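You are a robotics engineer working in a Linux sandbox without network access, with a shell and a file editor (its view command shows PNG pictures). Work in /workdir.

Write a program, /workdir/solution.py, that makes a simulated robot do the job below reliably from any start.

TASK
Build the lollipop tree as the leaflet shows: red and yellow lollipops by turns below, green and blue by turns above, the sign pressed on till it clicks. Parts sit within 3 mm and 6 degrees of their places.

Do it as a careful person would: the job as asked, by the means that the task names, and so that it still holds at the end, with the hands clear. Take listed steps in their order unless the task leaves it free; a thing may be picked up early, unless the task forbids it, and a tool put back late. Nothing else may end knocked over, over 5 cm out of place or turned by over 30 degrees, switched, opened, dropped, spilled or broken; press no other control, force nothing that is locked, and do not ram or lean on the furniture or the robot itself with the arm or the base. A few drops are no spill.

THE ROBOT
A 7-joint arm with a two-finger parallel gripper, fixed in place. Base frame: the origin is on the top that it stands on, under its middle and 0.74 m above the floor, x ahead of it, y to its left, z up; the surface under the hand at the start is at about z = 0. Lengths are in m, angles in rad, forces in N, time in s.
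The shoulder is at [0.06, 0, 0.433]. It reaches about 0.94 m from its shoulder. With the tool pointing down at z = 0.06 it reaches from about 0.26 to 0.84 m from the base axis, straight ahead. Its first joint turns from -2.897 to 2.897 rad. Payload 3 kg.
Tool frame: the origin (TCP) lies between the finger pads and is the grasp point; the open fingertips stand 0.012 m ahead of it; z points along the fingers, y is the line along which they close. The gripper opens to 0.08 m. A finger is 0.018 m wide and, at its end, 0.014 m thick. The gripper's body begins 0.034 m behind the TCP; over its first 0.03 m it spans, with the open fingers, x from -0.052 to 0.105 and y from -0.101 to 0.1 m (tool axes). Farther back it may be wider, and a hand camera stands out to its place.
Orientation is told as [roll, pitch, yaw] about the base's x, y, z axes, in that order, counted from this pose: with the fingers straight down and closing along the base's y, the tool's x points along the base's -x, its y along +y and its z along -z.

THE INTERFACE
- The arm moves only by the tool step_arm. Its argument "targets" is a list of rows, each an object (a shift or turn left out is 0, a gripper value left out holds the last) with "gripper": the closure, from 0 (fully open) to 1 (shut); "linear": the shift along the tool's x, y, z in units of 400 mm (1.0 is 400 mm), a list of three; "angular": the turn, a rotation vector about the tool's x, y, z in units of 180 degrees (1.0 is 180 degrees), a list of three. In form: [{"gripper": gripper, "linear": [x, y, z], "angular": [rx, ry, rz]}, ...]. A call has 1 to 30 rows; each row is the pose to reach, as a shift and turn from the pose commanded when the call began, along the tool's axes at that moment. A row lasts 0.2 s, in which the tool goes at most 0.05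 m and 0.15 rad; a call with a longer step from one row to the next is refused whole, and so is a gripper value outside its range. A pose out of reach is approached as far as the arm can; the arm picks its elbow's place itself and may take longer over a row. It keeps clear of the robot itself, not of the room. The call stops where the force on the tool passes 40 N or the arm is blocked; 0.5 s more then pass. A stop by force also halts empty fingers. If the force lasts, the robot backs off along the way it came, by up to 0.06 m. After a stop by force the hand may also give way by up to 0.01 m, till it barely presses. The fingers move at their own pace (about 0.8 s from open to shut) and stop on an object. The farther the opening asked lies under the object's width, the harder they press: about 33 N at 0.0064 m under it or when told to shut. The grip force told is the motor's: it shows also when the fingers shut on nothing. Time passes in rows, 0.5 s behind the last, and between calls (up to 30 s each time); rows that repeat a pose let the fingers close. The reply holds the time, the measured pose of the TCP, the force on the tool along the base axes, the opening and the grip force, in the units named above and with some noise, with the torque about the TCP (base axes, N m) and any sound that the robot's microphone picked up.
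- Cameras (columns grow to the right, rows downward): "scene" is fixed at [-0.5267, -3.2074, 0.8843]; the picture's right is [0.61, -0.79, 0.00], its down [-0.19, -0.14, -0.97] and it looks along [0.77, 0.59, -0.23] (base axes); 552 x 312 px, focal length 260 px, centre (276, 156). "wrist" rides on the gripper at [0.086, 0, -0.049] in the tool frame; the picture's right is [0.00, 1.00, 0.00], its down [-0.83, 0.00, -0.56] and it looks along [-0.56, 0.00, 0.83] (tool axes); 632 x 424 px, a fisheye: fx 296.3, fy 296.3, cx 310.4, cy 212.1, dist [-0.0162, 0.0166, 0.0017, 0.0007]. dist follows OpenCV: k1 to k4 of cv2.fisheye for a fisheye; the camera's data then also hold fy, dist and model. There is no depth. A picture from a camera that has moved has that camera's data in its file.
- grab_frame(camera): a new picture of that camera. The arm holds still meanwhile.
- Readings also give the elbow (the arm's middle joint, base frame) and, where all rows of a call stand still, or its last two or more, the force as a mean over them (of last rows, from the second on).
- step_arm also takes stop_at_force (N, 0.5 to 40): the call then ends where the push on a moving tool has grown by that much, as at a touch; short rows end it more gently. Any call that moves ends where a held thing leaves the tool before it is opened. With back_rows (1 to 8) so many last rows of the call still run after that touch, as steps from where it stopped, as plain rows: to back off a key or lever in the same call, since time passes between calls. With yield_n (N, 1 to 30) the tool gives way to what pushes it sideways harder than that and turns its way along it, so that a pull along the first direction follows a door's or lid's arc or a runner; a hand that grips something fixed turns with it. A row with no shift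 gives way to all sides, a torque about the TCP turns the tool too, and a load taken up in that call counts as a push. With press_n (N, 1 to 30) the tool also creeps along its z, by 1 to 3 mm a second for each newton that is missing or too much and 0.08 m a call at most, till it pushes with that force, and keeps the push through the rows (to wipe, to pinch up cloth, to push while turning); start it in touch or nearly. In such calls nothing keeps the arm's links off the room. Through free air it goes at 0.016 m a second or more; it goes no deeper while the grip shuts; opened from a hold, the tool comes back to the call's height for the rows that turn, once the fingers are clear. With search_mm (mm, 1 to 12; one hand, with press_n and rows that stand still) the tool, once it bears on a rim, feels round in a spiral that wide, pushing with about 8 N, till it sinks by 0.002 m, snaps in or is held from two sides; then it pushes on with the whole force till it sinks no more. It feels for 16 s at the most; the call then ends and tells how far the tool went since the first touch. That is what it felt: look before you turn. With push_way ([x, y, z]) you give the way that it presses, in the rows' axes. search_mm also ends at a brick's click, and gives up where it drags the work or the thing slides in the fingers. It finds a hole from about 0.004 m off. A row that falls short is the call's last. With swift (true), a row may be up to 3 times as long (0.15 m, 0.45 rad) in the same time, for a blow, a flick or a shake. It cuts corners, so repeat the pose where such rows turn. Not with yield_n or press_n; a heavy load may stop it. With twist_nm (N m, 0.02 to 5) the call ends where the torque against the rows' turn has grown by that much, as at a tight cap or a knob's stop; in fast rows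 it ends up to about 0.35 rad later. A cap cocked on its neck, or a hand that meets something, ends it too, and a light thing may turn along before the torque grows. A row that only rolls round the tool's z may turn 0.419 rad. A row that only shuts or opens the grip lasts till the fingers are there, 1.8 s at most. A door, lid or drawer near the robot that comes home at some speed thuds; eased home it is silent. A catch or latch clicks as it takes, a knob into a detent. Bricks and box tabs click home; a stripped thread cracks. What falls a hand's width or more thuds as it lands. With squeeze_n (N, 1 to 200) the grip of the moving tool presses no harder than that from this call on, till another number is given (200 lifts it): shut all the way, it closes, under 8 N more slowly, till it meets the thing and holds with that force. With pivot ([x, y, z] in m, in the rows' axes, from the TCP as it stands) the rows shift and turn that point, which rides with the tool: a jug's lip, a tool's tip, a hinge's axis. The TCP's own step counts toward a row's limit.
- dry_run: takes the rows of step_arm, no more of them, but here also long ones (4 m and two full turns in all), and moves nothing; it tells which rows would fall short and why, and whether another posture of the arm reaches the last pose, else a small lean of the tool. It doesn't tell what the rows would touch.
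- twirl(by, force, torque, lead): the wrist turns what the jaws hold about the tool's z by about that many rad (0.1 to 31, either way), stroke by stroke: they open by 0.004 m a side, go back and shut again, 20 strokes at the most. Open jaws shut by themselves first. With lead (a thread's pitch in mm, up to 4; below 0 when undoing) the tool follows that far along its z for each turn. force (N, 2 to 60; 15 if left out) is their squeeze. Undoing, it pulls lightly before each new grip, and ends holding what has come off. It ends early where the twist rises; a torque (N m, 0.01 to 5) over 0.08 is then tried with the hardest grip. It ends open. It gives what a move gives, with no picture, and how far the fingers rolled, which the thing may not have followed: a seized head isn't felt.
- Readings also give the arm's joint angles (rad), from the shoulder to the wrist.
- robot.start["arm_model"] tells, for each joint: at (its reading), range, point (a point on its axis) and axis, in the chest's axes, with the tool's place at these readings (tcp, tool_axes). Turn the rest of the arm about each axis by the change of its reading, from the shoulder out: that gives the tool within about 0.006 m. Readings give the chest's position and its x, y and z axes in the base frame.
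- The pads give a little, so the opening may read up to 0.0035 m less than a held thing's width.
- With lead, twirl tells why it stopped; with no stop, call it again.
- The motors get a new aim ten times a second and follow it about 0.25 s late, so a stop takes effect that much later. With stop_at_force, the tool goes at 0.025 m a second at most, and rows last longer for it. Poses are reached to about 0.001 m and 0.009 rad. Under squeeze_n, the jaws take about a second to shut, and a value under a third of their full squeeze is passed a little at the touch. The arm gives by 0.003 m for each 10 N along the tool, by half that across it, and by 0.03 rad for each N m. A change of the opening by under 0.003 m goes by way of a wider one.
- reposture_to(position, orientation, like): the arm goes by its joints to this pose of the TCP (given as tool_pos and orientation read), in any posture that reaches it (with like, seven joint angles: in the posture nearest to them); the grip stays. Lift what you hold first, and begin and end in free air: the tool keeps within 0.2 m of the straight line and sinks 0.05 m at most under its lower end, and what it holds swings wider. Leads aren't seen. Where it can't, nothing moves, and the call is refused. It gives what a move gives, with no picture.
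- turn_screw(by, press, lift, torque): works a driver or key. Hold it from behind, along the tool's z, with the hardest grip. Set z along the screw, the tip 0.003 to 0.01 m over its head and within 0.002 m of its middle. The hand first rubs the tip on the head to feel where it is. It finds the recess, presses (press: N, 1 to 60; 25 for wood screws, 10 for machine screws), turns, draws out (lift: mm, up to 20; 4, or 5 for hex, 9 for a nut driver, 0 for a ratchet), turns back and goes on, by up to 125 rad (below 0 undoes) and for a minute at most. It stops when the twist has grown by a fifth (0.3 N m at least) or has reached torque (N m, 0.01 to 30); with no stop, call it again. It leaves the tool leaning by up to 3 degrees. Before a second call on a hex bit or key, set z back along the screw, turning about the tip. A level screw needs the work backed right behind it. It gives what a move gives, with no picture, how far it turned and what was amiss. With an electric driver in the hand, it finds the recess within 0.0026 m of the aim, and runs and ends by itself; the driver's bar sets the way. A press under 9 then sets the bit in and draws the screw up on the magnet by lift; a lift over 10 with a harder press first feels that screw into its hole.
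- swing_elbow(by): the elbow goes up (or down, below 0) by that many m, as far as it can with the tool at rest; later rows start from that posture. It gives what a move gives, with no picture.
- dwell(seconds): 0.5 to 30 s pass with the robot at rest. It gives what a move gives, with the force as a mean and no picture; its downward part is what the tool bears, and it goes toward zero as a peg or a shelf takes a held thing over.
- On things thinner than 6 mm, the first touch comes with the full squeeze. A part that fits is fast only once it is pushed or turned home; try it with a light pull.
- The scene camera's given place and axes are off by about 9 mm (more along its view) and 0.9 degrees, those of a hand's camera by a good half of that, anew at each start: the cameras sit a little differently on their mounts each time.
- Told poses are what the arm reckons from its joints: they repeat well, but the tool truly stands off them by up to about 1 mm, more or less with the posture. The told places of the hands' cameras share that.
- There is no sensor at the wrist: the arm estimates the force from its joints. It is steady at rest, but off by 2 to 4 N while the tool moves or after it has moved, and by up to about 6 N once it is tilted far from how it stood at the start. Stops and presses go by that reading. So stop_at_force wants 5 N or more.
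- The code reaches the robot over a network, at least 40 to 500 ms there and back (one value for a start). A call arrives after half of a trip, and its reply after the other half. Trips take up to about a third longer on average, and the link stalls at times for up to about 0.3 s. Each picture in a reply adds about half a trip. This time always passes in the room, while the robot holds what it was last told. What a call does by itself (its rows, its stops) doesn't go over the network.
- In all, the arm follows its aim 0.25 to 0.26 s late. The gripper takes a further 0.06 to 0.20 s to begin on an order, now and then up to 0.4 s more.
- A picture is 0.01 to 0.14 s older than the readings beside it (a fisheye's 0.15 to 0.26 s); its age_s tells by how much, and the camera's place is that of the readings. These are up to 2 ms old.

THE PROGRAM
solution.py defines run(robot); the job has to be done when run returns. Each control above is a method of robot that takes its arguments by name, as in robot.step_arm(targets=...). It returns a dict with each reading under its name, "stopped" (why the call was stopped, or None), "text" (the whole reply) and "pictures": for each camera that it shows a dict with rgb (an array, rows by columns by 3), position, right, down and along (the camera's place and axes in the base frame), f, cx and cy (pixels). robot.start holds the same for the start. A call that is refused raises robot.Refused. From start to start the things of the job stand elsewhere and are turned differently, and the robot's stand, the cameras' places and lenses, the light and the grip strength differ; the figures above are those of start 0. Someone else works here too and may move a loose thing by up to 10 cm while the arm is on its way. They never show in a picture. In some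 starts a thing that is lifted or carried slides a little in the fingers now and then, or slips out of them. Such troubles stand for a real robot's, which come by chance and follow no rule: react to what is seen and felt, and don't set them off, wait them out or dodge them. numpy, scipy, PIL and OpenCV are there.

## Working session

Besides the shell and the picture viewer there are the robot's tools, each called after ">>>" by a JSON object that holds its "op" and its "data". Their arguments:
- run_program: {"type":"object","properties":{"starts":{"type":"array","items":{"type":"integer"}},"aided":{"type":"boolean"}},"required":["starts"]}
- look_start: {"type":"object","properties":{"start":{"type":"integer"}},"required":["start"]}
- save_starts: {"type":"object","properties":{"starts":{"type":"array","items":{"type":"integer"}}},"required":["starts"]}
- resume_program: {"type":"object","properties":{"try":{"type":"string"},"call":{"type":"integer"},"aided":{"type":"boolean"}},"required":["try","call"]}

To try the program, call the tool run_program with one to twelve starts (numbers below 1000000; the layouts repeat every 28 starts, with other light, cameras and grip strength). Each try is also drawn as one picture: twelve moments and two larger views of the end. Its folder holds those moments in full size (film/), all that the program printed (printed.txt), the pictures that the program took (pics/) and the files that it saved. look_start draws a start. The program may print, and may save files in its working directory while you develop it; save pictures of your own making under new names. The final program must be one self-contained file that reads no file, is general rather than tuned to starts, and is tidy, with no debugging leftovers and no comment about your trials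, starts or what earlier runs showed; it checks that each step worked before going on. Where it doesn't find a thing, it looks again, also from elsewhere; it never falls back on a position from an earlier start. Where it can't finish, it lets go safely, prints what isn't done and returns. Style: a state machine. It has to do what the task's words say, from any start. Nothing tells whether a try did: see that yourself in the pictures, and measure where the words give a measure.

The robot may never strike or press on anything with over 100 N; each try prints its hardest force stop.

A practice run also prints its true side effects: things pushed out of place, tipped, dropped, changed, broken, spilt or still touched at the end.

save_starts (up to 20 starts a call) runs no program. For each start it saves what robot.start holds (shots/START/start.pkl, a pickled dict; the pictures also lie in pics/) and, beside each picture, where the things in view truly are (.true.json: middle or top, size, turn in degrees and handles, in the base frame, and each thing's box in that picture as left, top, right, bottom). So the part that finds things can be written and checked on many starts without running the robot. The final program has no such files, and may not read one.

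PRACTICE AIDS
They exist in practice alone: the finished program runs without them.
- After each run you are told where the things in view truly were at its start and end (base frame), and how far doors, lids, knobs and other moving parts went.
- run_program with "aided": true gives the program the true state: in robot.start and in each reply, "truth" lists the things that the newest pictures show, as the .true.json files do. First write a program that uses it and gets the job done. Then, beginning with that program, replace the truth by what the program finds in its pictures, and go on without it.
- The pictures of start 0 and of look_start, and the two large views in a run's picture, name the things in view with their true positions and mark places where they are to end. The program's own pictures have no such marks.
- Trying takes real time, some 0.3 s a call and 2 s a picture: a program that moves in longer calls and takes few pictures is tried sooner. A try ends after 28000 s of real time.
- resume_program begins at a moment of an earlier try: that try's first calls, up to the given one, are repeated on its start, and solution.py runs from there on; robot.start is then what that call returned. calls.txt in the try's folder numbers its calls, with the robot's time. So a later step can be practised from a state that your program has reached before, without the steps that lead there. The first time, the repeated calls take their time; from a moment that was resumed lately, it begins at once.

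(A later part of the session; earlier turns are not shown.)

```bash
cd /workdir; cat src/25* src/26* src/27*
```

```text
# ---------------------------------------------------------------- shapes

TABLE_RGB = np.array([150.0, 125.0, 95.0])


def linear(rgb):
    return (np.asarray(rgb, np.float32) / 255) ** 2.2


def tint(light):
    """Colour without brightness, which shadows leave alone."""
    return light / (light.sum(-1, keepdims=True) + 0.01)


class Paint:
    """A colour as it looks once the table has been balanced to TABLE_RGB. Its contrast is the
    change at an edge against the table: three numbers for the light, three for the tint."""

    def __init__(self, rgb, hue, saturation, least_value):
        light, table = linear(rgb), linear(TABLE_RGB)
        self.contrast = np.append(0.6 * unit(light - table), 0.5 * unit(tint(light) - tint(table)))
        self.hue, self.saturation, self.least_value = hue, saturation, least_value

    def covers(self, hsv):
        low, high = self.hue
        return (((hsv[..., 0] - low) % 360 <= high - low) & (hsv[..., 2] >= self.least_value)
                & (hsv[..., 1] >= self.saturation[0]) & (hsv[..., 1] <= self.saturation[1]))


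PAINTS = {
    'table': Paint(TABLE_RGB, (24, 46), (0.25, 0.5), 50),
    'white': Paint((190, 178, 165), (0, 360), (0.0, 0.25), 120),
    'teal': Paint((45, 115, 112), (145, 200), (0.2, 1.0), 30),
    'pink': Paint((190, 50, 95), (320, 378), (0.25, 1.0), 60),
    'red': Paint((185, 45, 45), (348, 373), (0.5, 1.0), 60),
    'yellow': Paint((220, 170, 45), (36, 56), (0.6, 1.0), 100),
    'green': Paint((70, 135, 55), (80, 135), (0.35, 1.0), 45),
    'blue': Paint((60, 95, 160), (205, 240), (0.35, 1.0), 50),
}
WHITER = unit([4.0, 5.0, 7.0, 0.0, 0.0, 0.0])
DARKER = -unit([1.0, 1.0, 1.0, 0.0, 0.0, 0.0])
ANY_CONTRAST = np.zeros(6)


def spokes(axis, count):
    """Evenly spread unit vectors at right angles to the axis."""
    first = unit(np.cross(axis, np.eye(3)[np.argmin(np.abs(axis))]))
    angles = np.arange(count)[:, None] * 2 * np.pi / count
    return np.cos(angles) * first + np.sin(angles) * np.cross(axis, first)


def count_round(radius, spacing):
    return int(np.clip(2 * np.pi * radius / spacing, 8, 160))


class Drum:
    """A solid cylinder. Its outline is sought by `contrast`; with None it only hides things."""

    trust = 1.0

    def __init__(self, start, end, radius, contrast):
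        self.start, self.radius, self.contrast = np.array(start, float), radius, contrast
        self.axis, self.length = unit(end - self.start), norm(end - self.start)

    def outline(self, eye, spacing):
        """Points of the silhouette, with their tangents and outward directions."""
        out = spokes(self.axis, count_round(self.radius, spacing))
        pieces = []
        for height, side in ((0.0, -1), (self.length, 1)):
            rim = self.start + height * self.axis + self.radius * out
            edge = ((eye - rim) @ self.axis * side > 0) != (np.sum((eye - rim) * out, 1) > 0)
            pieces.append((rim[edge], np.cross(self.axis, out[edge]), out[edge] + side * self.axis))
        across = eye - self.start - self.axis * ((eye - self.start) @ self.axis)
        share = self.radius / max(norm(across), 1e-9)
        heights = np.arange(spacing / 2, self.length, spacing)[:, None]
        for side in (-1, 1) if share < 1 else ():
            out = unit(across) * share + side * np.cross(self.axis, unit(across)) * np.sqrt(1 - share ** 2)
            same = np.ones_like(heights)
            pieces.append((self.start + self.radius * out + heights * self.axis, same * self.axis, same * out))
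        return [np.concatenate(column) for column in zip(*pieces)]

    def crossed(self, points, ways, pad):
        """Which rays from the points meet the drum, grown by pad."""
        height, rise = (points - self.start) @ self.axis, ways @ self.axis + 1e-12
        off, drift = points - self.start - height[:, None] * self.axis, ways - rise[:, None] * self.axis
        a, b = np.sum(drift * drift, 1) + 1e-12, np.sum(off * drift, 1)
        square = b * b - a * (np.sum(off * off, 1) - (self.radius + pad) ** 2)
        root = np.sqrt(np.maximum(square, 0))
        ends = np.sort([(-pad - height) / rise, (self.length + pad - height) / rise], 0)
        enter, leave = np.maximum((-b - root) / a, ends[0]), np.minimum((root - b) / a, ends[1])
        return (square > 0) & (leave > np.maximum(enter, 0))

    def bottom(self, pose):
        rise = pose.R[2] @ self.axis
        return pose(self.start)[2] + min(rise * self.length, 0) - self.radius * np.sqrt(max(1 - rise ** 2, 0))

    def beads(self):
        """Spheres (x, y, z, radius) that stand for the drum in clearance checks."""
        if self.length > 1.5 * self.radius:
            size = min(self.radius, self.length / 2)
            heights = np.linspace(size / 2, self.length - size / 2, int(self.length / size / 1.2) + 1)
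            centres, size = self.start + heights[:, None] * self.axis, self.radius
        else:
            size = max(self.length / 2, 0.003)
            radii = np.arange(self.radius - size, 0, -0.016)
            centres = np.vstack([r * spokes(self.axis, count_round(r, 0.008 if r == radii[0] else 0.016))
                                 for r in radii]) + self.start + self.axis * self.length / 2
        return np.column_stack([centres, np.full(len(centres), size)])


class Ball:
    """A nearly round body about the origin. `girth` lists how far it reaches out in directions
    that run evenly from straight down to straight up. Being wrapped, it is not quite true."""

    trust = 0.15

    def __init__(self, girth, contrast):
        self.centre, self.girth, self.contrast = np.zeros(3), np.array(girth), contrast
        self.radius = self.girth[len(girth) // 2]

    def outline(self, eye, spacing):
        way, share = unit(eye), min(self.radius / norm(eye), 1)
        out = spokes(way, count_round(self.radius, spacing))
        normals = share * way + np.sqrt(1 - share ** 2) * out
        reach = np.interp(np.arcsin(normals[:, 2]), np.linspace(-np.pi / 2, np.pi / 2, len(self.girth)), self.girth)
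        return reach[:, None] * normals, np.cross(way, out), out

    def crossed(self, points, ways, pad):
        ahead = np.maximum(np.sum((self.centre - points) * ways, 1), 0)
        return norm(points + ahead[:, None] * ways - self.centre) < self.girth.min() + pad

    def bottom(self, pose):
        return pose.p[2] - self.girth.min()

    def beads(self):
        return np.array([[*self.centre, self.radius]])


class Hole:
    """The dark mouth of a bore, seen only from near its axis."""

    contrast, trust = DARKER, 1.0

    def __init__(self, centre, axis, radius):
        self.centre, self.axis, self.radius = np.array(centre, float), axis, radius

    def outline(self, eye, spacing):
        facing = unit(eye - self.centre) @ self.axis > 0.7
        out = spokes(self.axis, count_round(self.radius, spacing / 2))[:None if facing else 0]
        return self.centre + self.radius * out, np.cross(self.axis, out), out


class Shape:
    """A part's solids and holes in its own frame, whose z runs up along the part."""

    def __init__(self, name, paint, solids, holes=(), core=()):
        self.name, self.paint, self.solids, self.holes = name, paint, solids, list(holes)
        self.core = np.array(core, float)
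        self.beads = np.vstack([solid.beads() for solid in solids])
        centres, radii = self.beads[:, :3], self.beads[:, 3:]
        self.box = np.array([[np.min(centres - radii, 0), np.max(centres + radii, 0)]])

    def crossed(self, points, ways, pad, but=None):
        met = np.zeros(len(points), bool)
        for solid in self.solids:
            if solid is not but:
                met |= solid.crossed(points, ways, pad)
        return met

    def outline(self, eye, spacing):
        """The visible edges from this eye: points, tangents, outward directions, contrasts, trust."""
        drawn = [item for item in self.solids + self.holes if item.contrast is not None]
        pieces = [item.outline(eye, spacing) for item in drawn]
        points, tangents, outward = (np.concatenate(column) for column in zip(*pieces))
        owner = np.repeat(np.arange(len(drawn)), [len(piece[0]) for piece in pieces])
        contrast = np.array([item.contrast for item in drawn])[owner]
        trust = np.array([item.trust for item in drawn])[owner]
        hole = np.array([isinstance(item, Hole) for item in drawn])[owner]
        ways = unit(eye - points)
        seen = ~self.crossed(points + 0.004 * hole[:, None] * ways, ways, -0.0002)
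        for solid in self.solids:
            if solid.contrast is not None:
                alike = (contrast == solid.contrast).all(1) & (owner != drawn.index(solid)) & ~hole
                seen &= ~(alike & solid.crossed(points, -ways, 0.0007))
        return points[seen], tangents[seen], outward[seen], contrast[seen], trust[seen]
# ---------------------------------------------------------------- the kit

POLE_TOP = 0.185
SOCKET_LEAN = np.radians(20)
SOCKET_DEPTH = 0.022
HEAD_GIRTH = np.array([16.0, 16.0, 15.9, 16.2, 16.9, 16.4, 16.1, 16.2, 16.2]) / 1000
STICK_RADIUS = 0.0023
STICK_REACH = 0.084
SIGN_MIDDLE = 0.050
TEAL = PAINTS['teal'].contrast
TEAL_TINT = TEAL * [0, 0, 0, 2, 2, 2]
PALER = PAINTS['white'].contrast * [0.4, 0.4, 0.4, 2, 2, 2]


def ring(radius, z, count=12):
    return radius * spokes(UP, count) + z * UP


def tier_shape(name, radius, socket_radius, count):
    solids = [Drum(0.0046 * UP, 0.0052 * UP, radius, WHITER), Drum(0.005 * UP, 0.034 * UP, 0.0138, WHITER)]
    holes, mouths = [Hole(0.034 * UP, UP, 0.0051)], []
    for k in range(count):
        spoke = upright((0, 0, 0), 2 * np.pi * k / count)
        mouth = spoke @ Pose(turn([0, SOCKET_LEAN, 0]), (socket_radius, 0, 0.0278))
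        solids.append(Drum(mouth([0, 0, -0.023]), mouth.p, 0.0063, WHITER))
        holes.append(Hole(mouth([0, 0, -0.0016]), mouth.axis, 0.0027))
        mouths.append(mouth)
    shape = Shape(name, 'white', solids, holes, ring(0.62 * radius, 0.005))
    shape.radius, shape.mouths = radius, mouths
    return shape


def lollipop_shape(paint):
    return Shape(paint + ' lollipop', paint,
                 [Ball(HEAD_GIRTH, PAINTS[paint].contrast), Drum(-0.019 * UP, -0.009 * UP, 0.0115, None),
                  Drum(-0.031 * UP, -0.019 * UP, 0.006, None), Drum(-STICK_REACH * UP, -0.03 * UP, STICK_RADIUS, PALER)],
                 core=np.vstack([ring(0.008, 0.004), ring(0.004, -0.006, 4)]))


FOOT = Shape('foot', 'teal', [Drum(0.008 * UP, 0.0136 * UP, 0.0723, TEAL_TINT), Drum(0.015 * UP, 0.04 * UP, 0.013, None),
                              Drum(0.04 * UP, POLE_TOP * UP, 0.005, None)], core=ring(0.055, 0.017))
LARGE_TIER = tier_shape('large tier', 0.068, 0.0631, 8)
SMALL_TIER = tier_shape('small tier', 0.046, 0.0422, 4)
SPACER = Shape('spacer', 'teal', [Drum(0 * UP, 0.044 * UP, 0.0108, TEAL)], [Hole(0.044 * UP, UP, 0.0058)],
               np.linspace(0.006, 0.038, 8)[:, None] * UP)
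SIGN = Shape('sign', 'pink', [Drum(0 * UP, 0.021 * UP, 0.0093, TEAL),
                              Drum([0, -0.004, SIGN_MIDDLE], np.array([0, 0.004, SIGN_MIDDLE]), 0.028, ANY_CONTRAST)],
             core=SIGN_MIDDLE * UP + 0.02 * spokes(np.array([0.0, 1.0, 0.0]), 12))
BLOCK_PIECE = Shape('block', None, [Drum(0 * UP, 0.03 * UP, 0.032, None)])
LOLLIPOPS = {paint: lollipop_shape(paint) for paint in ('red', 'yellow', 'green', 'blue')}


class Part:
    def __init__(self, shape, pose):
        self.shape, self.pose = shape, pose

    def middle(self):
        return self.pose(self.shape.core.mean(0))

    def bottom(self):
        return min(solid.bottom(self.pose) for solid in self.shape.solids)

    def stands(self):
        return self.pose.axis[2] > 0.75

    def beads(self):
        return np.column_stack([self.pose(self.shape.beads[:, :3]), self.shape.beads[:, 3]])

    def hides(self, points, eye):
        back = self.pose.inverse()
        return self.shape.crossed(back(points), unit(back(eye) - back(points)), 0.0015)
# ---------------------------------------------------------------- the hand

PALM = 0.034
FULL_GAP = 0.08
BODY_BOXES = np.array([[[-0.025, -0.103, -0.11], [0.025, 0.103, -PALM]],
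                       [[-0.054, -0.026, -0.11], [-0.025, 0.026, -0.042]],
                       [[0.025, -0.026, -0.12], [0.112, 0.026, -0.046]]])
PALM_BOX = np.array([[[-0.03, -0.101, -0.1], [0.023, 0.101, -PALM]]])


def finger_boxes(gap):
    """Boxes (low corner, high corner) round the two fingers, in the tool frame."""
    one = np.array([[[-0.009, 0.0, -0.008], [0.009, 0.0145, 0.012]],
                    [[-0.010, 0.003, -0.016], [0.010, 0.021, -0.008]],
                    [[-0.011, 0.006, -PALM], [0.011, 0.0265, -0.016]]]) + [0, gap / 2, 0]
    return np.concatenate([one, np.sort(one * [1, -1, 1], 1)])


def box_gaps(boxes, points):
    """Distances of points (... x 3) from each box; below zero inside."""
    over = np.maximum(boxes[:, 0] - points[..., None, :], points[..., None, :] - boxes[:, 1])
    return norm(np.maximum(over, 0)) + np.minimum(over.max(-1), 0)


def boxes_between(boxes, eye, points, pad):
    """Which points are hidden from the eye by one of the boxes."""
    way = (points - eye)[..., None, :] + 1e-12
    ends = (boxes[:, 0] - pad - eye) / way, (boxes[:, 1] + pad - eye) / way
    enter, leave = np.minimum(*ends).max(-1), np.maximum(*ends).min(-1)
    return ((enter < leave) & (enter < 1) & (leave > 0)).any(-1)
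```

```bash
cd /workdir; cat src/30* src/35* src/40* src/45*
```

```text
# ---------------------------------------------------------------- camera

def told_pose(picture):
    u, _, vt = np.linalg.svd(np.array([picture['right'], picture['down'], picture['along']]).T)
    return Pose(u @ vt, picture['position'])


class Rig:
    """What is known about the wrist camera: its told seat on the tool, how far it truly sits
    off that (a twist), and the gains that balance the table to TABLE_RGB."""

    def __init__(self, seat):
        self.seat, self.error, self.gains = seat, np.zeros(6), None


class View:
    """A picture of the wrist camera, taken with the fingers `gap` apart."""

    def __init__(self, picture, rig, gap):
        self.rgb = np.asarray(picture['rgb'], np.float32)
        self.light = linear(self.rgb)
        self.told, self.rig = told_pose(picture), rig
        self.focal = np.array([picture['f'], picture.get('fy', picture['f'])])
        self.centre = np.array([picture['cx'], picture['cy']])
        self.dist = np.append(np.array(picture.get('dist', np.zeros(4)))[::-1], 1)
        self.size = np.array(self.rgb.shape[1::-1])
        self.hand = np.concatenate([finger_boxes(gap), PALM_BOX])
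        self.masks = {}

    @property
    def pose(self):
        return self.told.nudged(self.rig.error)

    @property
    def tool(self):
        return self.told @ self.rig.seat.inverse()

    def project(self, points):
        local = self.pose.inverse()(points)
        radius = np.maximum(norm(local[..., :2]), 1e-9)
        theta = np.minimum(np.arctan2(radius, local[..., 2]), 1.6)
        bent = theta * np.polyval(self.dist, theta * theta)
        return local[..., :2] * (bent / radius)[..., None] * self.focal + self.centre

    def shows(self, points, pixels=None, pad=0.001):
        """Which points lie within the picture and are not hidden by the hand."""
        pixels = self.project(points) if pixels is None else pixels
        shown = (np.all((pixels > 3) & (pixels < self.size - 4), -1)
                 & (norm((pixels - self.centre) / self.focal) < 1.03))
        doubtful = shown & (pixels[..., 1] > self.centre[1])
        into_tool = self.tool.inverse()
        shown[doubtful] = ~boxes_between(self.hand, into_tool(self.pose.p), into_tool(points[doubtful]), pad)
        return shown

    def sample(self, image, pixels):
        flat = np.asarray(pixels, np.float32).reshape(-1, 2)
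        block = np.resize(flat, (len(flat) // 1024 + 1, 1024, 2))
        values = cv2.remap(image, block, None, cv2.INTER_LINEAR, borderMode=cv2.BORDER_REPLICATE)
        return values.reshape((-1,) + image.shape[2:])[:len(flat)].reshape(pixels.shape[:-1] + image.shape[2:])

    def mask(self, paint):
        """1 where the picture has this paint, else 0."""
        if self.rig.gains is None:
            return PAINTS[paint].covers(cv2.cvtColor(self.rgb, cv2.COLOR_RGB2HSV)).astype(np.float32)
        if paint not in self.masks:
            balanced = cv2.GaussianBlur(self.rgb, (0, 0), 0.8) * self.rig.gains.astype(np.float32)
            self.masks[paint] = PAINTS[paint].covers(cv2.cvtColor(balanced, cv2.COLOR_RGB2HSV)).astype(np.float32)
        return self.masks[paint]

    def edges(self, pixels, normals, contrast, reach):
        """Offsets along the normals to the nearest fitting edges, and how strong these are."""
        steps = np.arange(-reach - 2, reach + 2.01, 0.5)
        line = pixels[:, None] + steps[:, None] * normals[:, None]
        beside = (normals[:, ::-1] * [1, -1])[:, None]
        profile = sum(self.sample(self.light, line + k * beside) for k in (-1, 0, 1)) / 3
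        level = ndimage.uniform_filter1d(profile.mean(2), 17, axis=1, mode='nearest')[..., None] + 0.004
        drop = -ndimage.gaussian_filter1d(np.concatenate([profile, tint(profile)], 2), 1.4, 1, 1, mode='nearest')
        drop = np.concatenate([drop[..., :3] * 232 / level ** 0.55, drop[..., 3:] * 600], 2)
        strength = np.where(contrast.any(1)[:, None], np.maximum(np.sum(drop * contrast[:, None], 2), 0),
                            norm(drop[..., :3]))
        peak = (strength[:, 1:-1] >= strength[:, :-2]) & (strength[:, 1:-1] >= strength[:, 2:])
        merit = peak * (np.minimum(strength, 40) * np.exp(-0.5 * (steps / reach) ** 2))[:, 1:-1]
        row, best = np.arange(len(pixels)), merit.argmax(1) + 1
        before, at, after = (strength[row, best + k] for k in (-1, 0, 1))
        shift = np.clip(0.25 * (before - after) / np.minimum(before - 2 * at + after, -1e-9), -0.5, 0.5)
        return steps[best] + shift, at * (merit.max(1) > 0)
# ---------------------------------------------------------------- fitting outlines

LEVEL = np.array([0.02, 0.02, 2e-5, 2e-4, 2e-4, 0.3])
MOUNT_SPREAD = np.array([0.006] * 3 + [0.012] * 3)
LEAST_EDGE = 5.0


def match(view, part, reach, others=()):
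    """Outline points of the part, their normals in the picture, and the edges found near them."""
    eye = view.pose.p
    spacing = 2.5 * norm(eye - part.middle()) / view.focal[0]
    points, tangents, outward, contrast, trust = part.shape.outline(part.pose.inverse()(eye), spacing)
    points = part.pose(points)
    seen = view.shows(points)
    for other in others:
        if other is not part and seen.any():
            seen &= ~other.hides(points, eye)
    points, tangents, outward = points[seen], tangents[seen] @ part.pose.R.T, outward[seen] @ part.pose.R.T
    if not len(points):
        return points, np.zeros((0, 2)), trust[seen], np.zeros(0), np.zeros(0)
    pixels = view.project(points)
    normals = unit(view.project(points + 1e-4 * tangents) - pixels)[:, ::-1] * [1, -1]
    normals *= np.sign(np.sum((view.project(points + 1e-4 * outward) - pixels) * normals, 1))[:, None]
    return (points, normals, trust[seen]) + view.edges(pixels, normals, contrast[seen], reach)


def support(part, views, others=(), within=1.2):
    """The share of the part's visible outline that lies on edges, and the number of points tried."""
    found = [match(view, part, 1.5 * within, others)[3:] for view in views]
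    offsets, strengths = (np.concatenate(column) for column in zip(*found))
    merit = (np.abs(offsets) < within) * np.clip(strengths / LEAST_EDGE - 0.5, 0, 1)
    return merit.sum() / max(len(merit), 1), len(merit)


def fit(parts, views, spread=LEVEL, reaches=(6, 4, 2, 2), others=(), calibrate=False):
    """Moves the parts until their outlines lie on the edges in the views. `spread` tells how far
    each may shift and turn along its own axes. With calibrate, the camera's seat is solved too."""
    rig, count = views[0].rig, len(parts)
    priors = [part.pose for part in parts]
    firmness = np.concatenate([np.tile(spread, count), MOUNT_SPREAD if calibrate else np.full(6, 1e-9)]) ** -2.0
    for reach in reaches:
        rows, offsets, weights = [], [], []
        for k, part in enumerate(parts):
            for view in views:
                points, normals, trust, offset, strength = match(view, part, reach, others)
                pixels, eye = view.project(points), view.pose
                slope = np.stack([np.sum((view.project(points + 1e-5 * way) - pixels) * normals, 1) / 1e-5
                                  for way in np.eye(3)], 1)
                row = np.zeros((len(points), 6 * count + 6))
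                for column, frame, sign in ((6 * k, part.pose, 1), (6 * count, eye, -1)):
                    row[:, column:column + 3] = sign * slope @ frame.R
                    row[:, column + 3:column + 6] = sign * np.cross(points - frame.p, slope) @ frame.R
                rows.append(row)
                offsets.append(offset)
                weights.append(trust * np.clip(strength / LEAST_EDGE - 0.7, 0, 2) / 2)
        rows, offsets, weights = np.vstack(rows), np.concatenate(offsets), np.concatenate(weights)
        moves = [prior.inverse() @ part.pose for prior, part in zip(priors, parts)]
        strayed = np.concatenate([np.append(move.p, turn_of(move.R)) for move in moves] + [rig.error * calibrate])
        step = np.zeros(len(firmness))
        for scale in np.geomspace(reach, max(reach / 5, 0.4), 6):
            weighted = rows.T * (weights / (1 + ((offsets - rows @ step) / scale) ** 2) ** 1.5)
            step = np.linalg.solve(weighted @ rows + np.diag(firmness), weighted @ offsets - firmness * strayed)
        for k, part in enumerate(parts):
            part.pose = part.pose.nudged(step[6 * k:6 * k + 6])
        if calibrate:
            rig.error = rig.error + step[-6:]
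# ---------------------------------------------------------------- finding things

CELL = 0.004
BOARD_TOP = 0.012
HEAD_IN_BLOCK = 0.089


def disc_kernel(inner, outer):
    steps = np.arange(-np.ceil(outer / CELL), np.ceil(outer / CELL) + 1) * CELL
    radius = np.hypot(*np.meshgrid(steps, steps))
    kernel = ((radius >= inner) & (radius <= outer)).astype(np.float32)
    return kernel / kernel.sum()


class Chart:
    """A plan of the area about a centre, onto which the views are laid at a chosen height."""

    def __init__(self, views, centre, reach):
        self.views, self.layers = views, {}
        self.grid = np.mgrid[-reach:reach:CELL, -reach:reach:CELL, 0:1][..., 0].transpose(1, 2, 0) + centre * FLAT
        self.on_table = True
        if views[0].rig.gains is not None:
            self.on_table = cv2.filter2D(self.share('table', 0.0), -1, disc_kernel(0, 0.12)) > 0.12

    def share(self, paint, z):
        """For each cell, the share of the views that see the paint at this height."""
        if z not in self.layers:
            points = self.grid + z * UP
            pixels = [view.project(points) for view in self.views]
            self.layers[z] = [(at.astype(np.float32), view.shows(points, at)) for view, at in zip(self.views, pixels)]
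        seen = sum(view.sample(view.mask(paint), at) * shown for view, (at, shown) in zip(self.views, self.layers[z]))
        count = sum(shown.astype(np.float32) for _, shown in self.layers[z])
        return seen / np.maximum(count, min(len(self.views), 2))

    def patch(self, paint, z, radius):
        """For each cell, how clearly a round patch of the paint lies about it at this height."""
        share = self.share(paint, z)
        return np.maximum(cv2.filter2D(share, -1, disc_kernel(0, 0.9 * radius))
                          - cv2.filter2D(share, -1, disc_kernel(radius + 0.006, radius + 0.018)), 0)

    def peaks(self, score, apart, least, most):
        peak = (score >= ndimage.maximum_filter(score, 2 * int(apart / CELL) + 1)) & (score > least) & self.on_table
        return self.grid[peak][np.argsort(-score[peak])[:most]]

    def at(self, layer, points):
        cells = np.rint((points[..., :2] - self.grid[0, 0, :2]) / CELL).astype(int)
        return np.pad(layer, 1)[tuple(np.moveaxis(np.clip(cells + 1, 0, np.add(layer.shape, 1)), -1, 0))]


def painted(part, views, others=()):
    """The share of the part's body that shows its paint."""
    points, values = part.pose(part.shape.core), []
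    for view in views:
        seen = view.shows(points)
        for other in others:
            if other is not part:
                seen &= ~other.hides(points, view.pose.p)
        values.extend(view.sample(view.mask(part.shape.paint), view.project(points))[seen])
    return np.mean(values) if values else 0.0


def likeness(part, views, others=(), within=1.2):
    """From 0 to 1: how well outline and colour bear out that the part is there."""
    share, tried = support(part, views, others, within)
    return share * min(tried / 20, 1) * min(painted(part, views, others) / 0.4, 1)


def best_fit(shape, poses, views, others=(), spread=LEVEL, reaches=(8, 5, 3, 2), within=1.2):
    """The part fitted from the most promising of these poses, and its likeness."""
    parts = [Part(shape, pose) for pose in poses]
    if not parts:
        return None, 0.0
    for part in parts:
        fit([part], views, spread, reaches[:2], others)
    parts.sort(key=lambda part: -likeness(part, views, others, 1.5 * within))
    fit(parts[:1], views, spread, reaches[2:], others)
    return parts[0], likeness(parts[0], views, others, within)


def standing_poses(shape, chart):
    """Poses worth trying for a part that stands as it was laid out."""
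    if shape is FOOT:
        return [upright(p) for p in chart.peaks(chart.patch('teal', 0.015, 0.07), 0.07, 0.3, 3)]
    if shape in (LARGE_TIER, SMALL_TIER):
        return [upright(p, yaw) for p in chart.peaks(chart.patch('white', 0.008, shape.radius), 0.04, 0.3, 2)
                for yaw in np.arange(0, 2 * np.pi / len(shape.mouths) - 0.01, np.pi / 16)]
    if shape is SPACER:
        score = chart.patch('teal', BOARD_TOP + 0.024, 0.011)
        return [upright(p + BOARD_TOP * UP) for p in chart.peaks(score, 0.012, 0.1, 6)]
    if shape is SIGN:
        score = chart.patch('pink', BOARD_TOP + SIGN_MIDDLE, 0.02) * (0.1 + chart.patch('teal', BOARD_TOP + 0.01, 0.01))
        return [upright(p + BOARD_TOP * UP, yaw) for p in chart.peaks(score, 0.02, 0.01, 3)
                for yaw in np.arange(0, np.pi, np.pi / 6)]
    score = chart.patch(shape.paint, HEAD_IN_BLOCK, 0.014)
    return [upright(p + HEAD_IN_BLOCK * UP) for p in chart.peaks(score, 0.014, 0.15, 6)]


def table_gains(views, foot):
    """Colour gains that make the table round the foot look like TABLE_RGB."""
    points = foot.pose(ring(0.1, 0, 72))
    colours = np.vstack([view.sample(view.rgb, view.project(points))[view.shows(points)] for view in views])
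    return TABLE_RGB / np.median(colours, 0)


def leaflet_points(across, up):
    """Points of the leaflet's sheet about the middle of its lower edge; across runs -1..1, up 0..1."""
    across, up = np.meshgrid(across, up)
    return np.stack([0.21 * across, 0.11 * up, 0.26 * up], -1).reshape(-1, 3)


def leaflet_beads(chart):
    """Spheres that cover the leaflet on its stand."""
    rows = (-0.08, 0.08, 0.3, 0.5, 0.75)
    across = np.array([-1.25, -1.1, -0.9, -0.7, -0.45, -0.15, 0.15, 0.45, 0.7, 0.9, 1.1, 1.25])
    white = [chart.share('white', 0.26 * up) for up in rows]
    middles = chart.grid[::3, ::3][white[2][::3, ::3] > 0.5]
    best, sheet = 0.0, None
    for yaw in np.arange(0, 2 * np.pi, np.pi / 45) if len(middles) else ():
        frame = upright(-turn(UP * yaw) @ (leaflet_points(0, rows[2])[0] * [1, 1, 0]), yaw)
        score = sum(chart.at(layer, middles[:, None] + frame(leaflet_points(across, up)))
                    @ np.where((np.abs(across) < 1) & (up > 0), 1.0, -1.5) for layer, up in zip(white, rows))
        if score.max() > best:
            best, sheet = score.max(), frame.shifted(middles[score.argmax()])
    if best < 12:
        return np.zeros((0, 4))
    centres = sheet(leaflet_points(np.linspace(-1, 1, 22), np.linspace(0, 1, 15)) + [0, 0.008, -0.004])
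    return np.column_stack([centres, np.full(len(centres), 0.026)])


def carton_beads(chart, parts):
    """Spheres that cover what is teal and bulky but no part of the kit."""
    bulky = (cv2.filter2D(chart.share('teal', 0.05), -1, disc_kernel(0, 0.02)) > 0.4) & chart.on_table
    places = chart.grid[::4, ::4][bulky[::4, ::4]]
    for part in parts:
        if part.shape.paint in ('teal', 'pink'):
            places = places[norm((places - part.pose.p)[:, :2]) > (0.1 if part.shape is FOOT else 0.04)]
    return np.vstack([np.column_stack([places + z * UP, np.full(len(places), 0.025)]) for z in (0.04, 0.08)])
# ---------------------------------------------------------------- the tree

SEATS = {LARGE_TIER: 0.040, SPACER: 0.074, SMALL_TIER: 0.118, SIGN: 0.169}
TIER_PAINTS = {LARGE_TIER: ('red', 'yellow'), SMALL_TIER: ('green', 'blue')}
ON_POLE = np.array([0.005, 0.005, 0.001, 0.003, 0.003, 0.1])


class Tree:
    """The foot, the parts on its pole from the bottom up, and the paint in each filled socket."""

    def __init__(self, foot):
        self.stack, self.filled = [foot], {}

    def part(self, shape):
        return next(part for part in self.stack if part.shape is shape)

    @property
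    def guide(self):
        """The uppermost wide part, by which the pole is located."""
        return [part for part in self.stack if part.shape not in (SPACER, SIGN)][-1]

    def seat(self, shape, yaw=0.0):
        return upright(self.guide.pose.p * FLAT + SEATS[shape] * UP, yaw)

    def lollipop_seat(self, tier, index):
        return self.part(tier).pose @ tier.mouths[index] @ Pose(p=(0, 0, STICK_REACH - SOCKET_DEPTH))

    def parts(self):
        return self.stack + [Part(LOLLIPOPS[paint], self.lollipop_seat(*socket))
                             for socket, paint in self.filled.items()]

    def paint_for(self, tier, index):
        """As the leaflet shows from above: greens in line with the sign, reds under the upper sockets."""
        first, second = TIER_PAINTS[tier]
        for (other_tier, other), paint in self.filled.items():
            if other_tier is tier:
                return first if (paint == first) == ((index - other) % 2 == 0) else second
        over = self.part(SIGN if tier is SMALL_TIER else SMALL_TIER).pose.yaw
        period = 4 * np.pi / len(tier.mouths)
        return first if abs(wrap(bearing(self.lollipop_seat(tier, index).axis) - over, period)) < period / 4 else second

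    def open_sockets(self):
        """The empty sockets of the lowest tier that has any. Those on the robot's side, which
        leave the arm the least choice, come first."""
        for tier in TIER_PAINTS:
            sockets = [(tier, index) for index in range(len(tier.mouths)) if (tier, index) not in self.filled]
            if sockets:
                return sorted(sockets, key=lambda socket: norm(self.lollipop_seat(*socket).p))
        return []

    def wanted(self):
        """What may go on next, in the leaflet's order: shapes, each with its socket if it has one."""
        if len(self.stack) <= len(SEATS):
            return [(list(SEATS)[len(self.stack) - 1], None)]
        return [(LOLLIPOPS[self.paint_for(*socket)], socket) for socket in self.open_sockets()]

    def track(self, part, views, others):
        """Measures one of its parts anew and takes the rest along; tells whether it was seen."""
        others = [other for other in self.parts() if other is not part] + list(others)
        found, score = best_fit(part.shape, [upright(part.pose.p, part.pose.yaw)], views, others,
                                LEVEL if part.shape is FOOT else ON_POLE)
        if support(found, views, others)[1] < 40:
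            return None
        if score < 0.5:
            return False
        shift = (found.pose.p - part.pose.p) * FLAT
        for other in self.stack:
            other.pose = other.pose.shifted(shift)
        part.pose = Pose(found.pose.R, part.pose.p)
        return True
```

```bash
cd /workdir; cat src/50* src/55* src/57*
```

```text
# ---------------------------------------------------------------- the arm

ROW_TURN = 0.12
MOST_ROWS = 30


class Arm:
    """Moves the tool, works the gripper and takes pictures."""

    def __init__(self, robot):
        self.robot, self.kinematics = robot, Kinematics(robot.start)
        self.offset, self.sounds = np.zeros(3), []
        self.note(robot.start)
        self.seats = []
        self.rig = Rig(self.told.inverse() @ told_pose(robot.start['pictures']['wrist']))

    def note(self, reply):
        self.told = Pose(Rotation.from_euler('xyz', reply['orientation']).as_matrix() @ TOOL_DOWN, reply['tool_pos'])
        self.posture, self.gap = np.array(reply['joint angles']), reply['finger_gap']
        self.stopped = reply['stopped']
        self.sounds += [str(reply['heard'])] if reply.get('heard') else []

    @property
    def pose(self):
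        """The tool's pose, in the frame in which the camera measures."""
        return self.told.shifted(self.offset)

    def call(self, control, **arguments):
        try:
            self.note(control(**arguments))
        except self.robot.Refused as refusal:
            self.stopped = str(refusal)
        return not self.stopped

    def near(self, pose):
        distance, angle = self.pose.gap_to(pose)
        return distance < 0.004 and angle < 0.04

    def move(self, *poses, step=0.04, rest=0, **options):
        """Goes along straight lines through the poses; tells whether the last was reached."""
        path = [self.pose]
        for pose in poses:
            start, (distance, angle) = path[-1], path[-1].gap_to(pose)
            count = max(1, int(np.ceil(max(distance / step, angle / ROW_TURN))))
            path += [start.towards(pose, k / count) for k in range(1, count + 1)]
        path = path[1:] + path[-1:] * rest
        for first in range(0, len(path), MOST_ROWS):
            chunk, back = path[first:first + MOST_ROWS], self.pose.inverse()
            rows = [{'linear': (move.p / 0.4).tolist(), 'angular': (turn_of(move.R) / np.pi).tolist()}
                    for move in (back @ pose for pose in chunk)]
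            if not (self.call(self.robot.step_arm, targets=rows, **options) and self.near(chunk[-1])):
                return False
        return True

    def travel(self, pose, posture):
        """Goes by the joints, through free air, to the pose in that posture."""
        orientation = Rotation.from_matrix(pose.R @ TOOL_DOWN.T).as_euler('xyz')
        return self.call(self.robot.reposture_to, position=(pose.p - self.offset).tolist(),
                         orientation=orientation.tolist(), like=posture.tolist()) and self.near(pose)

    def set_gap(self, gap):
        self.call(self.robot.step_arm, targets=[{'gripper': float(np.clip(1 - gap / FULL_GAP, 0, 1))}])

    def look(self, learn_seat=False):
        view = View(self.robot.grab_frame(camera='wrist')['pictures']['wrist'], self.rig, self.gap)
        if learn_seat:
            self.seats.append(self.told.inverse() @ view.told)
            self.rig.seat = Pose(Rotation.from_matrix([seat.R for seat in self.seats]).mean().as_matrix(),
                                 np.mean([seat.p for seat in self.seats], 0))
        self.offset = np.clip(view.tool.p - self.told.p, -0.0015, 0.0015)
        return view
# ---------------------------------------------------------------- room to move

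SHOULDER = np.array([0.06, 0.0, 0.433])
FINGER_ROOM, BODY_ROOM, TRAVEL_ROOM = 0.006, 0.02, 0.03
LEAST_ROOM = 0.25
FOREARM_TWISTS = (0.0, 1.9, -1.9)


def box_beads(low, high, radius):
    """Spheres that fill a box."""
    steps = [np.linspace(a + radius, b - radius, int((b - a) / radius)) for a, b in zip(low, high)]
    centres = np.stack(np.meshgrid(*steps), -1).reshape(-1, 3)
    return np.column_stack([centres, np.full(len(centres), radius)])


ROBOT_BEADS = np.vstack([box_beads((0.08, -0.13, 0.055), (0.145, 0.22, 0.1), 0.015),
                         box_beads((-0.1, -0.14, 0.03), (0.11, 0.23, 0.11), 0.03),
                         [[0.06, 0, z, 0.068] for z in np.arange(0.12, 0.46, 0.03)]])


def box_room(poses, boxes, comfort, beads, pads=0.0):
    """For each pose, the free space round the boxes, less its pad, as a share of what is comfortable."""
    low, high, rooms = boxes[:, 0].min(0), boxes[:, 1].max(0), []
    for pose, pad in zip(poses, np.broadcast_to(pads, len(poses))):
        lowest = pose.p[2] + (boxes * pose.R[2]).min(1).sum(1)
        local = pose.inverse()(beads[:, :3])
        close = np.all(np.maximum(low - local, local - high) - beads[:, 3:] < pad + np.max(comfort), 1)
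        gaps = np.vstack([box_gaps(boxes, local[close]) - beads[close, 3:], lowest])
        rooms.append(min(np.min((gaps - pad) / comfort), 1))
    return np.array(rooms)


def hand_room(poses, gap, beads, pads=0.0):
    fingers = finger_boxes(gap)
    comfort = np.repeat([FINGER_ROOM, BODY_ROOM], [len(fingers), len(BODY_BOXES)])
    return box_room(poses, np.concatenate([fingers, BODY_BOXES]), comfort, beads, pads)


def link_room(kinematics, postures, beads):
    """Like hand_room, for the forearm and the wrist."""
    R, _, points, _ = kinematics.forward(postures)
    flange, elbow, wrist = points[:, 6], points[:, 3], points[:, 4]
    centres = np.stack([flange - depth * R[:, :, 2] for depth in (0.03, 0.09, 0.14)]
                       + [wrist + share * (elbow - wrist) for share in (0, 0.2, 0.4)], 1)
    beads = beads[beads[:, 2] > centres[..., 2].min() - 0.16]
    gaps = np.min(norm(centres[:, :, None] - beads[:, :3]) - beads[:, 3], 2, initial=1)
    return (np.minimum(gaps, centres[..., 2]).min(1) - 0.06) / BODY_ROOM


def outwards(point):
    return (point - SHOULDER) * FLAT


def lifted(kinematics, posture, height):
    """A posture near this one with the tool at least that high, drawn to where the arm is at ease."""
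    pose = kinematics.poses(posture)[0]
    rise, out = height - pose.p[2], outwards(pose.p)
    if rise < 0.01:
        return posture
    drawn = np.clip(np.clip(norm(out), 0.35, 0.72) - norm(out), -rise / 2, rise / 2)
    return kinematics.inverse([pose.shifted(rise * UP + drawn * unit(out))], [posture], firmness=0.04, rounds=10)[0][0]


def travel_room(kinematics, stations, gap, load, beads):
    """The least room on a way that runs evenly through these postures. Away from its ends it has to
    keep wider of things. The load is None, or a shape and its pose in the tool."""
    postures = np.vstack([np.linspace(a, b, int(np.abs(b - a).max() / 0.04) + 2) for a, b in zip(stations, stations[1:])])
    poses = kinematics.poses(postures)
    gone = np.append(0, np.cumsum([norm(b.p - a.p) for a, b in zip(poses, poses[1:])]))
    pads = np.clip(0.2 * (np.minimum(gone, gone[-1] - gone) - 0.03), 0, TRAVEL_ROOM)
    rooms = np.minimum(hand_room(poses, gap, beads, pads), link_room(kinematics, postures, beads) - pads / BODY_ROOM)
    if load:
        shape, hold = load
        rooms = np.minimum(rooms, box_room([pose @ hold for pose in poses], shape.box, BODY_ROOM, beads, pads))
    return rooms.min() + 1 - min(rooms[0], rooms[-1])


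def travel_plan(kinematics, start, goal, least_height, gap, load, beads):
    """Postures that lead from start to goal, no higher than they have to."""
    plans = []
    for height in np.arange(least_height, 0.5, 0.06):
        plans.append([start, lifted(kinematics, start, height), lifted(kinematics, goal, height), goal])
        if travel_room(kinematics, plans[-1], gap, load, beads) > 0.85:
            return plans[-1]
    for plan in plans[:]:
        middle = sum(pose.p for pose in kinematics.poses(plan[1:3]))
        upraised = np.array([bearing(middle), -0.1, 0, 1.9, 0, 1.0, (start[6] + goal[6]) / 2])
        plans.append(plan[:2] + [upraised] + plan[2:])
    return max(plans, key=lambda plan: travel_room(kinematics, plan, gap, load, beads))


# ---------------------------------------------------------------- routes

class Route:
    """A round for the tool: from hover by way of near to a contact, then by way of off back to hover."""

    def __init__(self, hover, near, contact, off, choice, cost):
        self.hover, self.near, self.contact, self.off = hover, near, contact, off
        self.choice, self.cost, self.posture = choice, cost, None

    def poses(self):
        corners = [self.hover, self.near, self.contact, self.off, self.hover]
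        return [a.towards(b, share) for a, b in zip(corners, corners[1:])
                for share in np.linspace(0, 1, int(a.gap_to(b)[0] / 0.015) + 2)[1:]]


def tightness(room):
    return 2 * (1 - room) ** 2


def trace(kinematics, routes, twist, beads):
    """The routes that the arm can follow with its forearm twisted so: their indices, the strain on
    the way and the posture at the hover."""
    legs = [(route.contact, route.off, route.near, route.near.towards(route.hover, 0.5), route.hover)
            for route in routes]
    alive, strain = np.arange(len(routes)), np.zeros(len(routes))
    postures = kinematics.natural([route.contact for route in routes], twist)
    for stage in range(5):
        if not len(alive):
            break
        solved, reached = kinematics.inverse([legs[k][stage] for k in alive], postures)
        reached &= (link_room(kinematics, solved, beads) > LEAST_ROOM)
        reached &= (stage == 0) | (np.abs(solved - postures).max(1) < 1.2)
        alive, postures, strain = alive[reached], solved[reached], np.maximum(strain, kinematics.strain(solved))[reached]
    return zip(alive, strain, postures)


def best_route(kinematics, routes, gap, beads):
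    """The cheapest of the routes that the arm can follow with room to spare, or None."""
    rooms = hand_room([route.contact for route in routes], gap, beads)
    routes, rooms = [route for route, room in zip(routes, rooms) if room > LEAST_ROOM], rooms[rooms > LEAST_ROOM]
    best, least = None, np.inf
    for twist in FOREARM_TWISTS:
        if least < 1 or not routes:
            break
        traced = [(routes[k].cost + strain, k, posture) for k, strain, posture in trace(kinematics, routes, twist, beads)]
        for cost, k, posture in sorted(traced, key=lambda entry: entry[0] + tightness(rooms[entry[1]])):
            if cost + tightness(rooms[k]) > least - 0.05:
                break
            room = hand_room(routes[k].poses(), gap, beads).min()
            if room > LEAST_ROOM and cost + tightness(room) < least:
                best, least = routes[k], cost + tightness(room)
                best.posture = posture
    if best:
        best.cost = least
    return best
# ---------------------------------------------------------------- grips

FULL_TURN = np.arange(0, 2 * np.pi, np.pi / 18)
BACK_OFF = Pose(p=(0, 0, -0.035))
LOOSE_TOP = 0.125
ENTRY_GAP = 0.008


class Grip:
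    """How a part is taken: where on its axis, how far short of that the tool stays, how wide the
    part is there, how far the fingers open, and the tool's leans (pitch, roll) against that axis.
    A part that isn't round names the yaws from which it may be taken."""

    def __init__(self, height, short, width, opening, pitches, rolls=(0.0,), yaws=FULL_TURN):
        self.height, self.short, self.width, self.opening, self.yaws = height, short, width, opening, yaws
        self.leans = sorted(((pitch, roll) for pitch in pitches for roll in rolls), key=lean_cost)

    def tool(self, yaw, lean):
        """The tool's pose in the part's frame."""
        return Pose(tool_axes(yaw, *lean), self.height * UP) @ Pose(p=-self.short * UP)


def lean_cost(lean):
    return 1.5 * lean[0] ** 2 + 4 * lean[1] ** 2


STEEP = (0.6, 0.7, 0.8, 0.9, 1.0, 1.2, 1.5)
SQUARE_ON = np.array([0, np.pi])
TIER_PITCHES = (0, 0.15, 0.3, -0.2, -0.35)
GRIPS = {LARGE_TIER: Grip(0.034, 0, 0.026, 0.04, TIER_PITCHES),
         SMALL_TIER: Grip(0.03, 0, 0.026, 0.038, TIER_PITCHES),
         SPACER: Grip(0.04, 0, 0.0216, 0.036, (0, 0.25, 0.45, 0.6, 0.75, -0.3)),
         SIGN: Grip(SIGN_MIDDLE, 0.012, 0.008, 0.066, (0, 0.25, 0.45, 0.6, 0.75, 0.9, -0.3),
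                    yaws=np.add.outer(SQUARE_ON, np.arange(-5, 6) * np.pi / 18).ravel())}
LYING_GRIPS = {SPACER: Grip(0.026, 0.009, 0.0216, 0.036, STEEP, (0, 0.15, -0.15)),
               SIGN: Grip(0.012, 0.01, 0.0186, 0.034, STEEP, (0, 0.15, -0.15), SQUARE_ON + np.pi / 2)}
for lollipop in LOLLIPOPS.values():
    GRIPS[lollipop] = Grip(0, 0.005, 0.032, 0.042, (0, 0.2, 0.4, 0.6, 0.8, -0.2, -0.38), (0, 0.3, -0.3))
    LYING_GRIPS[lollipop] = Grip(0, 0.006, 0.032, 0.046, (0.4, 0.5) + STEEP, (0, 0.3, -0.3))


def grip_for(part):
    return GRIPS[part.shape] if part.stands() else LYING_GRIPS.get(part.shape, GRIPS[part.shape])


def pick_route(part, yaw, lean):
    grasp = part.pose @ grip_for(part).tool(yaw, lean)
    out = outwards(grasp.p)
    off = grasp.shifted(0.035 * (part.pose.axis if part.stands() else UP))
    hover = off.shifted(UP * max(LOOSE_TOP - 0.035 - part.bottom(), 0.02) + unit(out) * np.clip(0.27 - norm(out), 0, 0.04))
    askew = wrap(yaw, np.pi) if grip_for(part) is GRIPS[SIGN] else 0.0
    return Route(hover, grasp @ BACK_OFF, grasp, off, (yaw, lean), 2 * askew ** 2)


def pick_routes(part, lean):
    routes = [pick_route(part, yaw, lean) for yaw in grip_for(part).yaws]
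    return [route for route in routes if route.contact.axis[2] < -0.5]


def pole_route(tree, shape, hold, yaw):
    """The way onto the pole, as far down as the palm allows. The yaw counts from the part below."""
    goal = tree.seat(shape, tree.guide.pose.yaw + yaw)
    seated = goal @ hold.inverse()
    entry = seated.shifted(UP * (POLE_TOP + ENTRY_GAP - goal.p[2]))
    into_palm = seated.inverse()(goal.p * FLAT + POLE_TOP * UP)[2] + PALM - 0.002 - 0.005 * norm(seated.axis * FLAT)
    end = seated if shape is SIGN else seated.shifted(UP * max(into_palm / seated.axis[2], 0))
    return Route(entry.shifted(0.04 * UP), entry, end, end @ BACK_OFF, yaw, 0.0)


def socket_route(tree, hold, socket, spin):
    """The way into a socket. A tier that hangs askew levels under the push, which sets the depth."""
    goal = tree.lollipop_seat(*socket) @ upright((0, 0, 0), spin)
    seated = goal @ hold.inverse()
    entry = seated.shifted(goal.axis * (SOCKET_DEPTH + ENTRY_GAP))
    end = seated.shifted(goal.axis * (goal.axis @ (tree.lollipop_seat(*socket, level=True).p - goal.p)))
    outward = unit(end.R[:, 0] * FLAT) @ unit(goal.axis * FLAT)
    return Route(entry.shifted(goal.axis * 0.04), entry, end, end @ BACK_OFF, spin, 1 - outward)


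def home_route(tree, shape, hold, socket, choice):
    return socket_route(tree, hold, socket, choice) if socket else pole_route(tree, shape, hold, choice)


def home_routes(tree, shape, hold, socket):
    """The ways by which a part so held may go to its place."""
    eighths, foot = np.arange(8) * np.pi / 4, tree.stack[0].pose
    turns = {LARGE_TIER: eighths + np.pi / 8 + bearing(foot.p) - foot.yaw, SMALL_TIER: eighths, SIGN: eighths[::2]}
    routes = [home_route(tree, shape, hold, socket, choice) for choice in turns.get(shape, FULL_TURN)]
    return [route for route in routes if route.cost < 0.95]


def rest_routes(shape, hold, spot):
    """Ways to set a held part down on the table: standing if it can stand, else as flat as the hand
    gets it. A lying part is best taken up again if its lower end points away from the robot."""
    routes, down = [], -hold.axis
    lean = np.arctan2(down[0], down[2])
    stands = shape in SEATS and lean < 0.65
    for yaw in FULL_TURN[::2]:
        if stands:
            axes = turn(UP * yaw) @ turn_onto(hold.axis, UP)
        else:
            axes = tool_axes(yaw, max(lean - (1.57 if shape in SEATS else 1.4), -0.75))
        part = Part(shape, Pose(axes) @ hold)
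        contact = Pose(axes, spot - part.middle() * FLAT + (0.001 - part.bottom()) * UP)
        astray = 0 if stands else 1 + unit(part.pose.axis * FLAT) @ unit(outwards(spot))
        routes.append(Route(contact.shifted(LOOSE_TOP * UP), contact.shifted(0.02 * UP), contact, contact @ BACK_OFF,
                            yaw, 2 * astray))
    return routes
```

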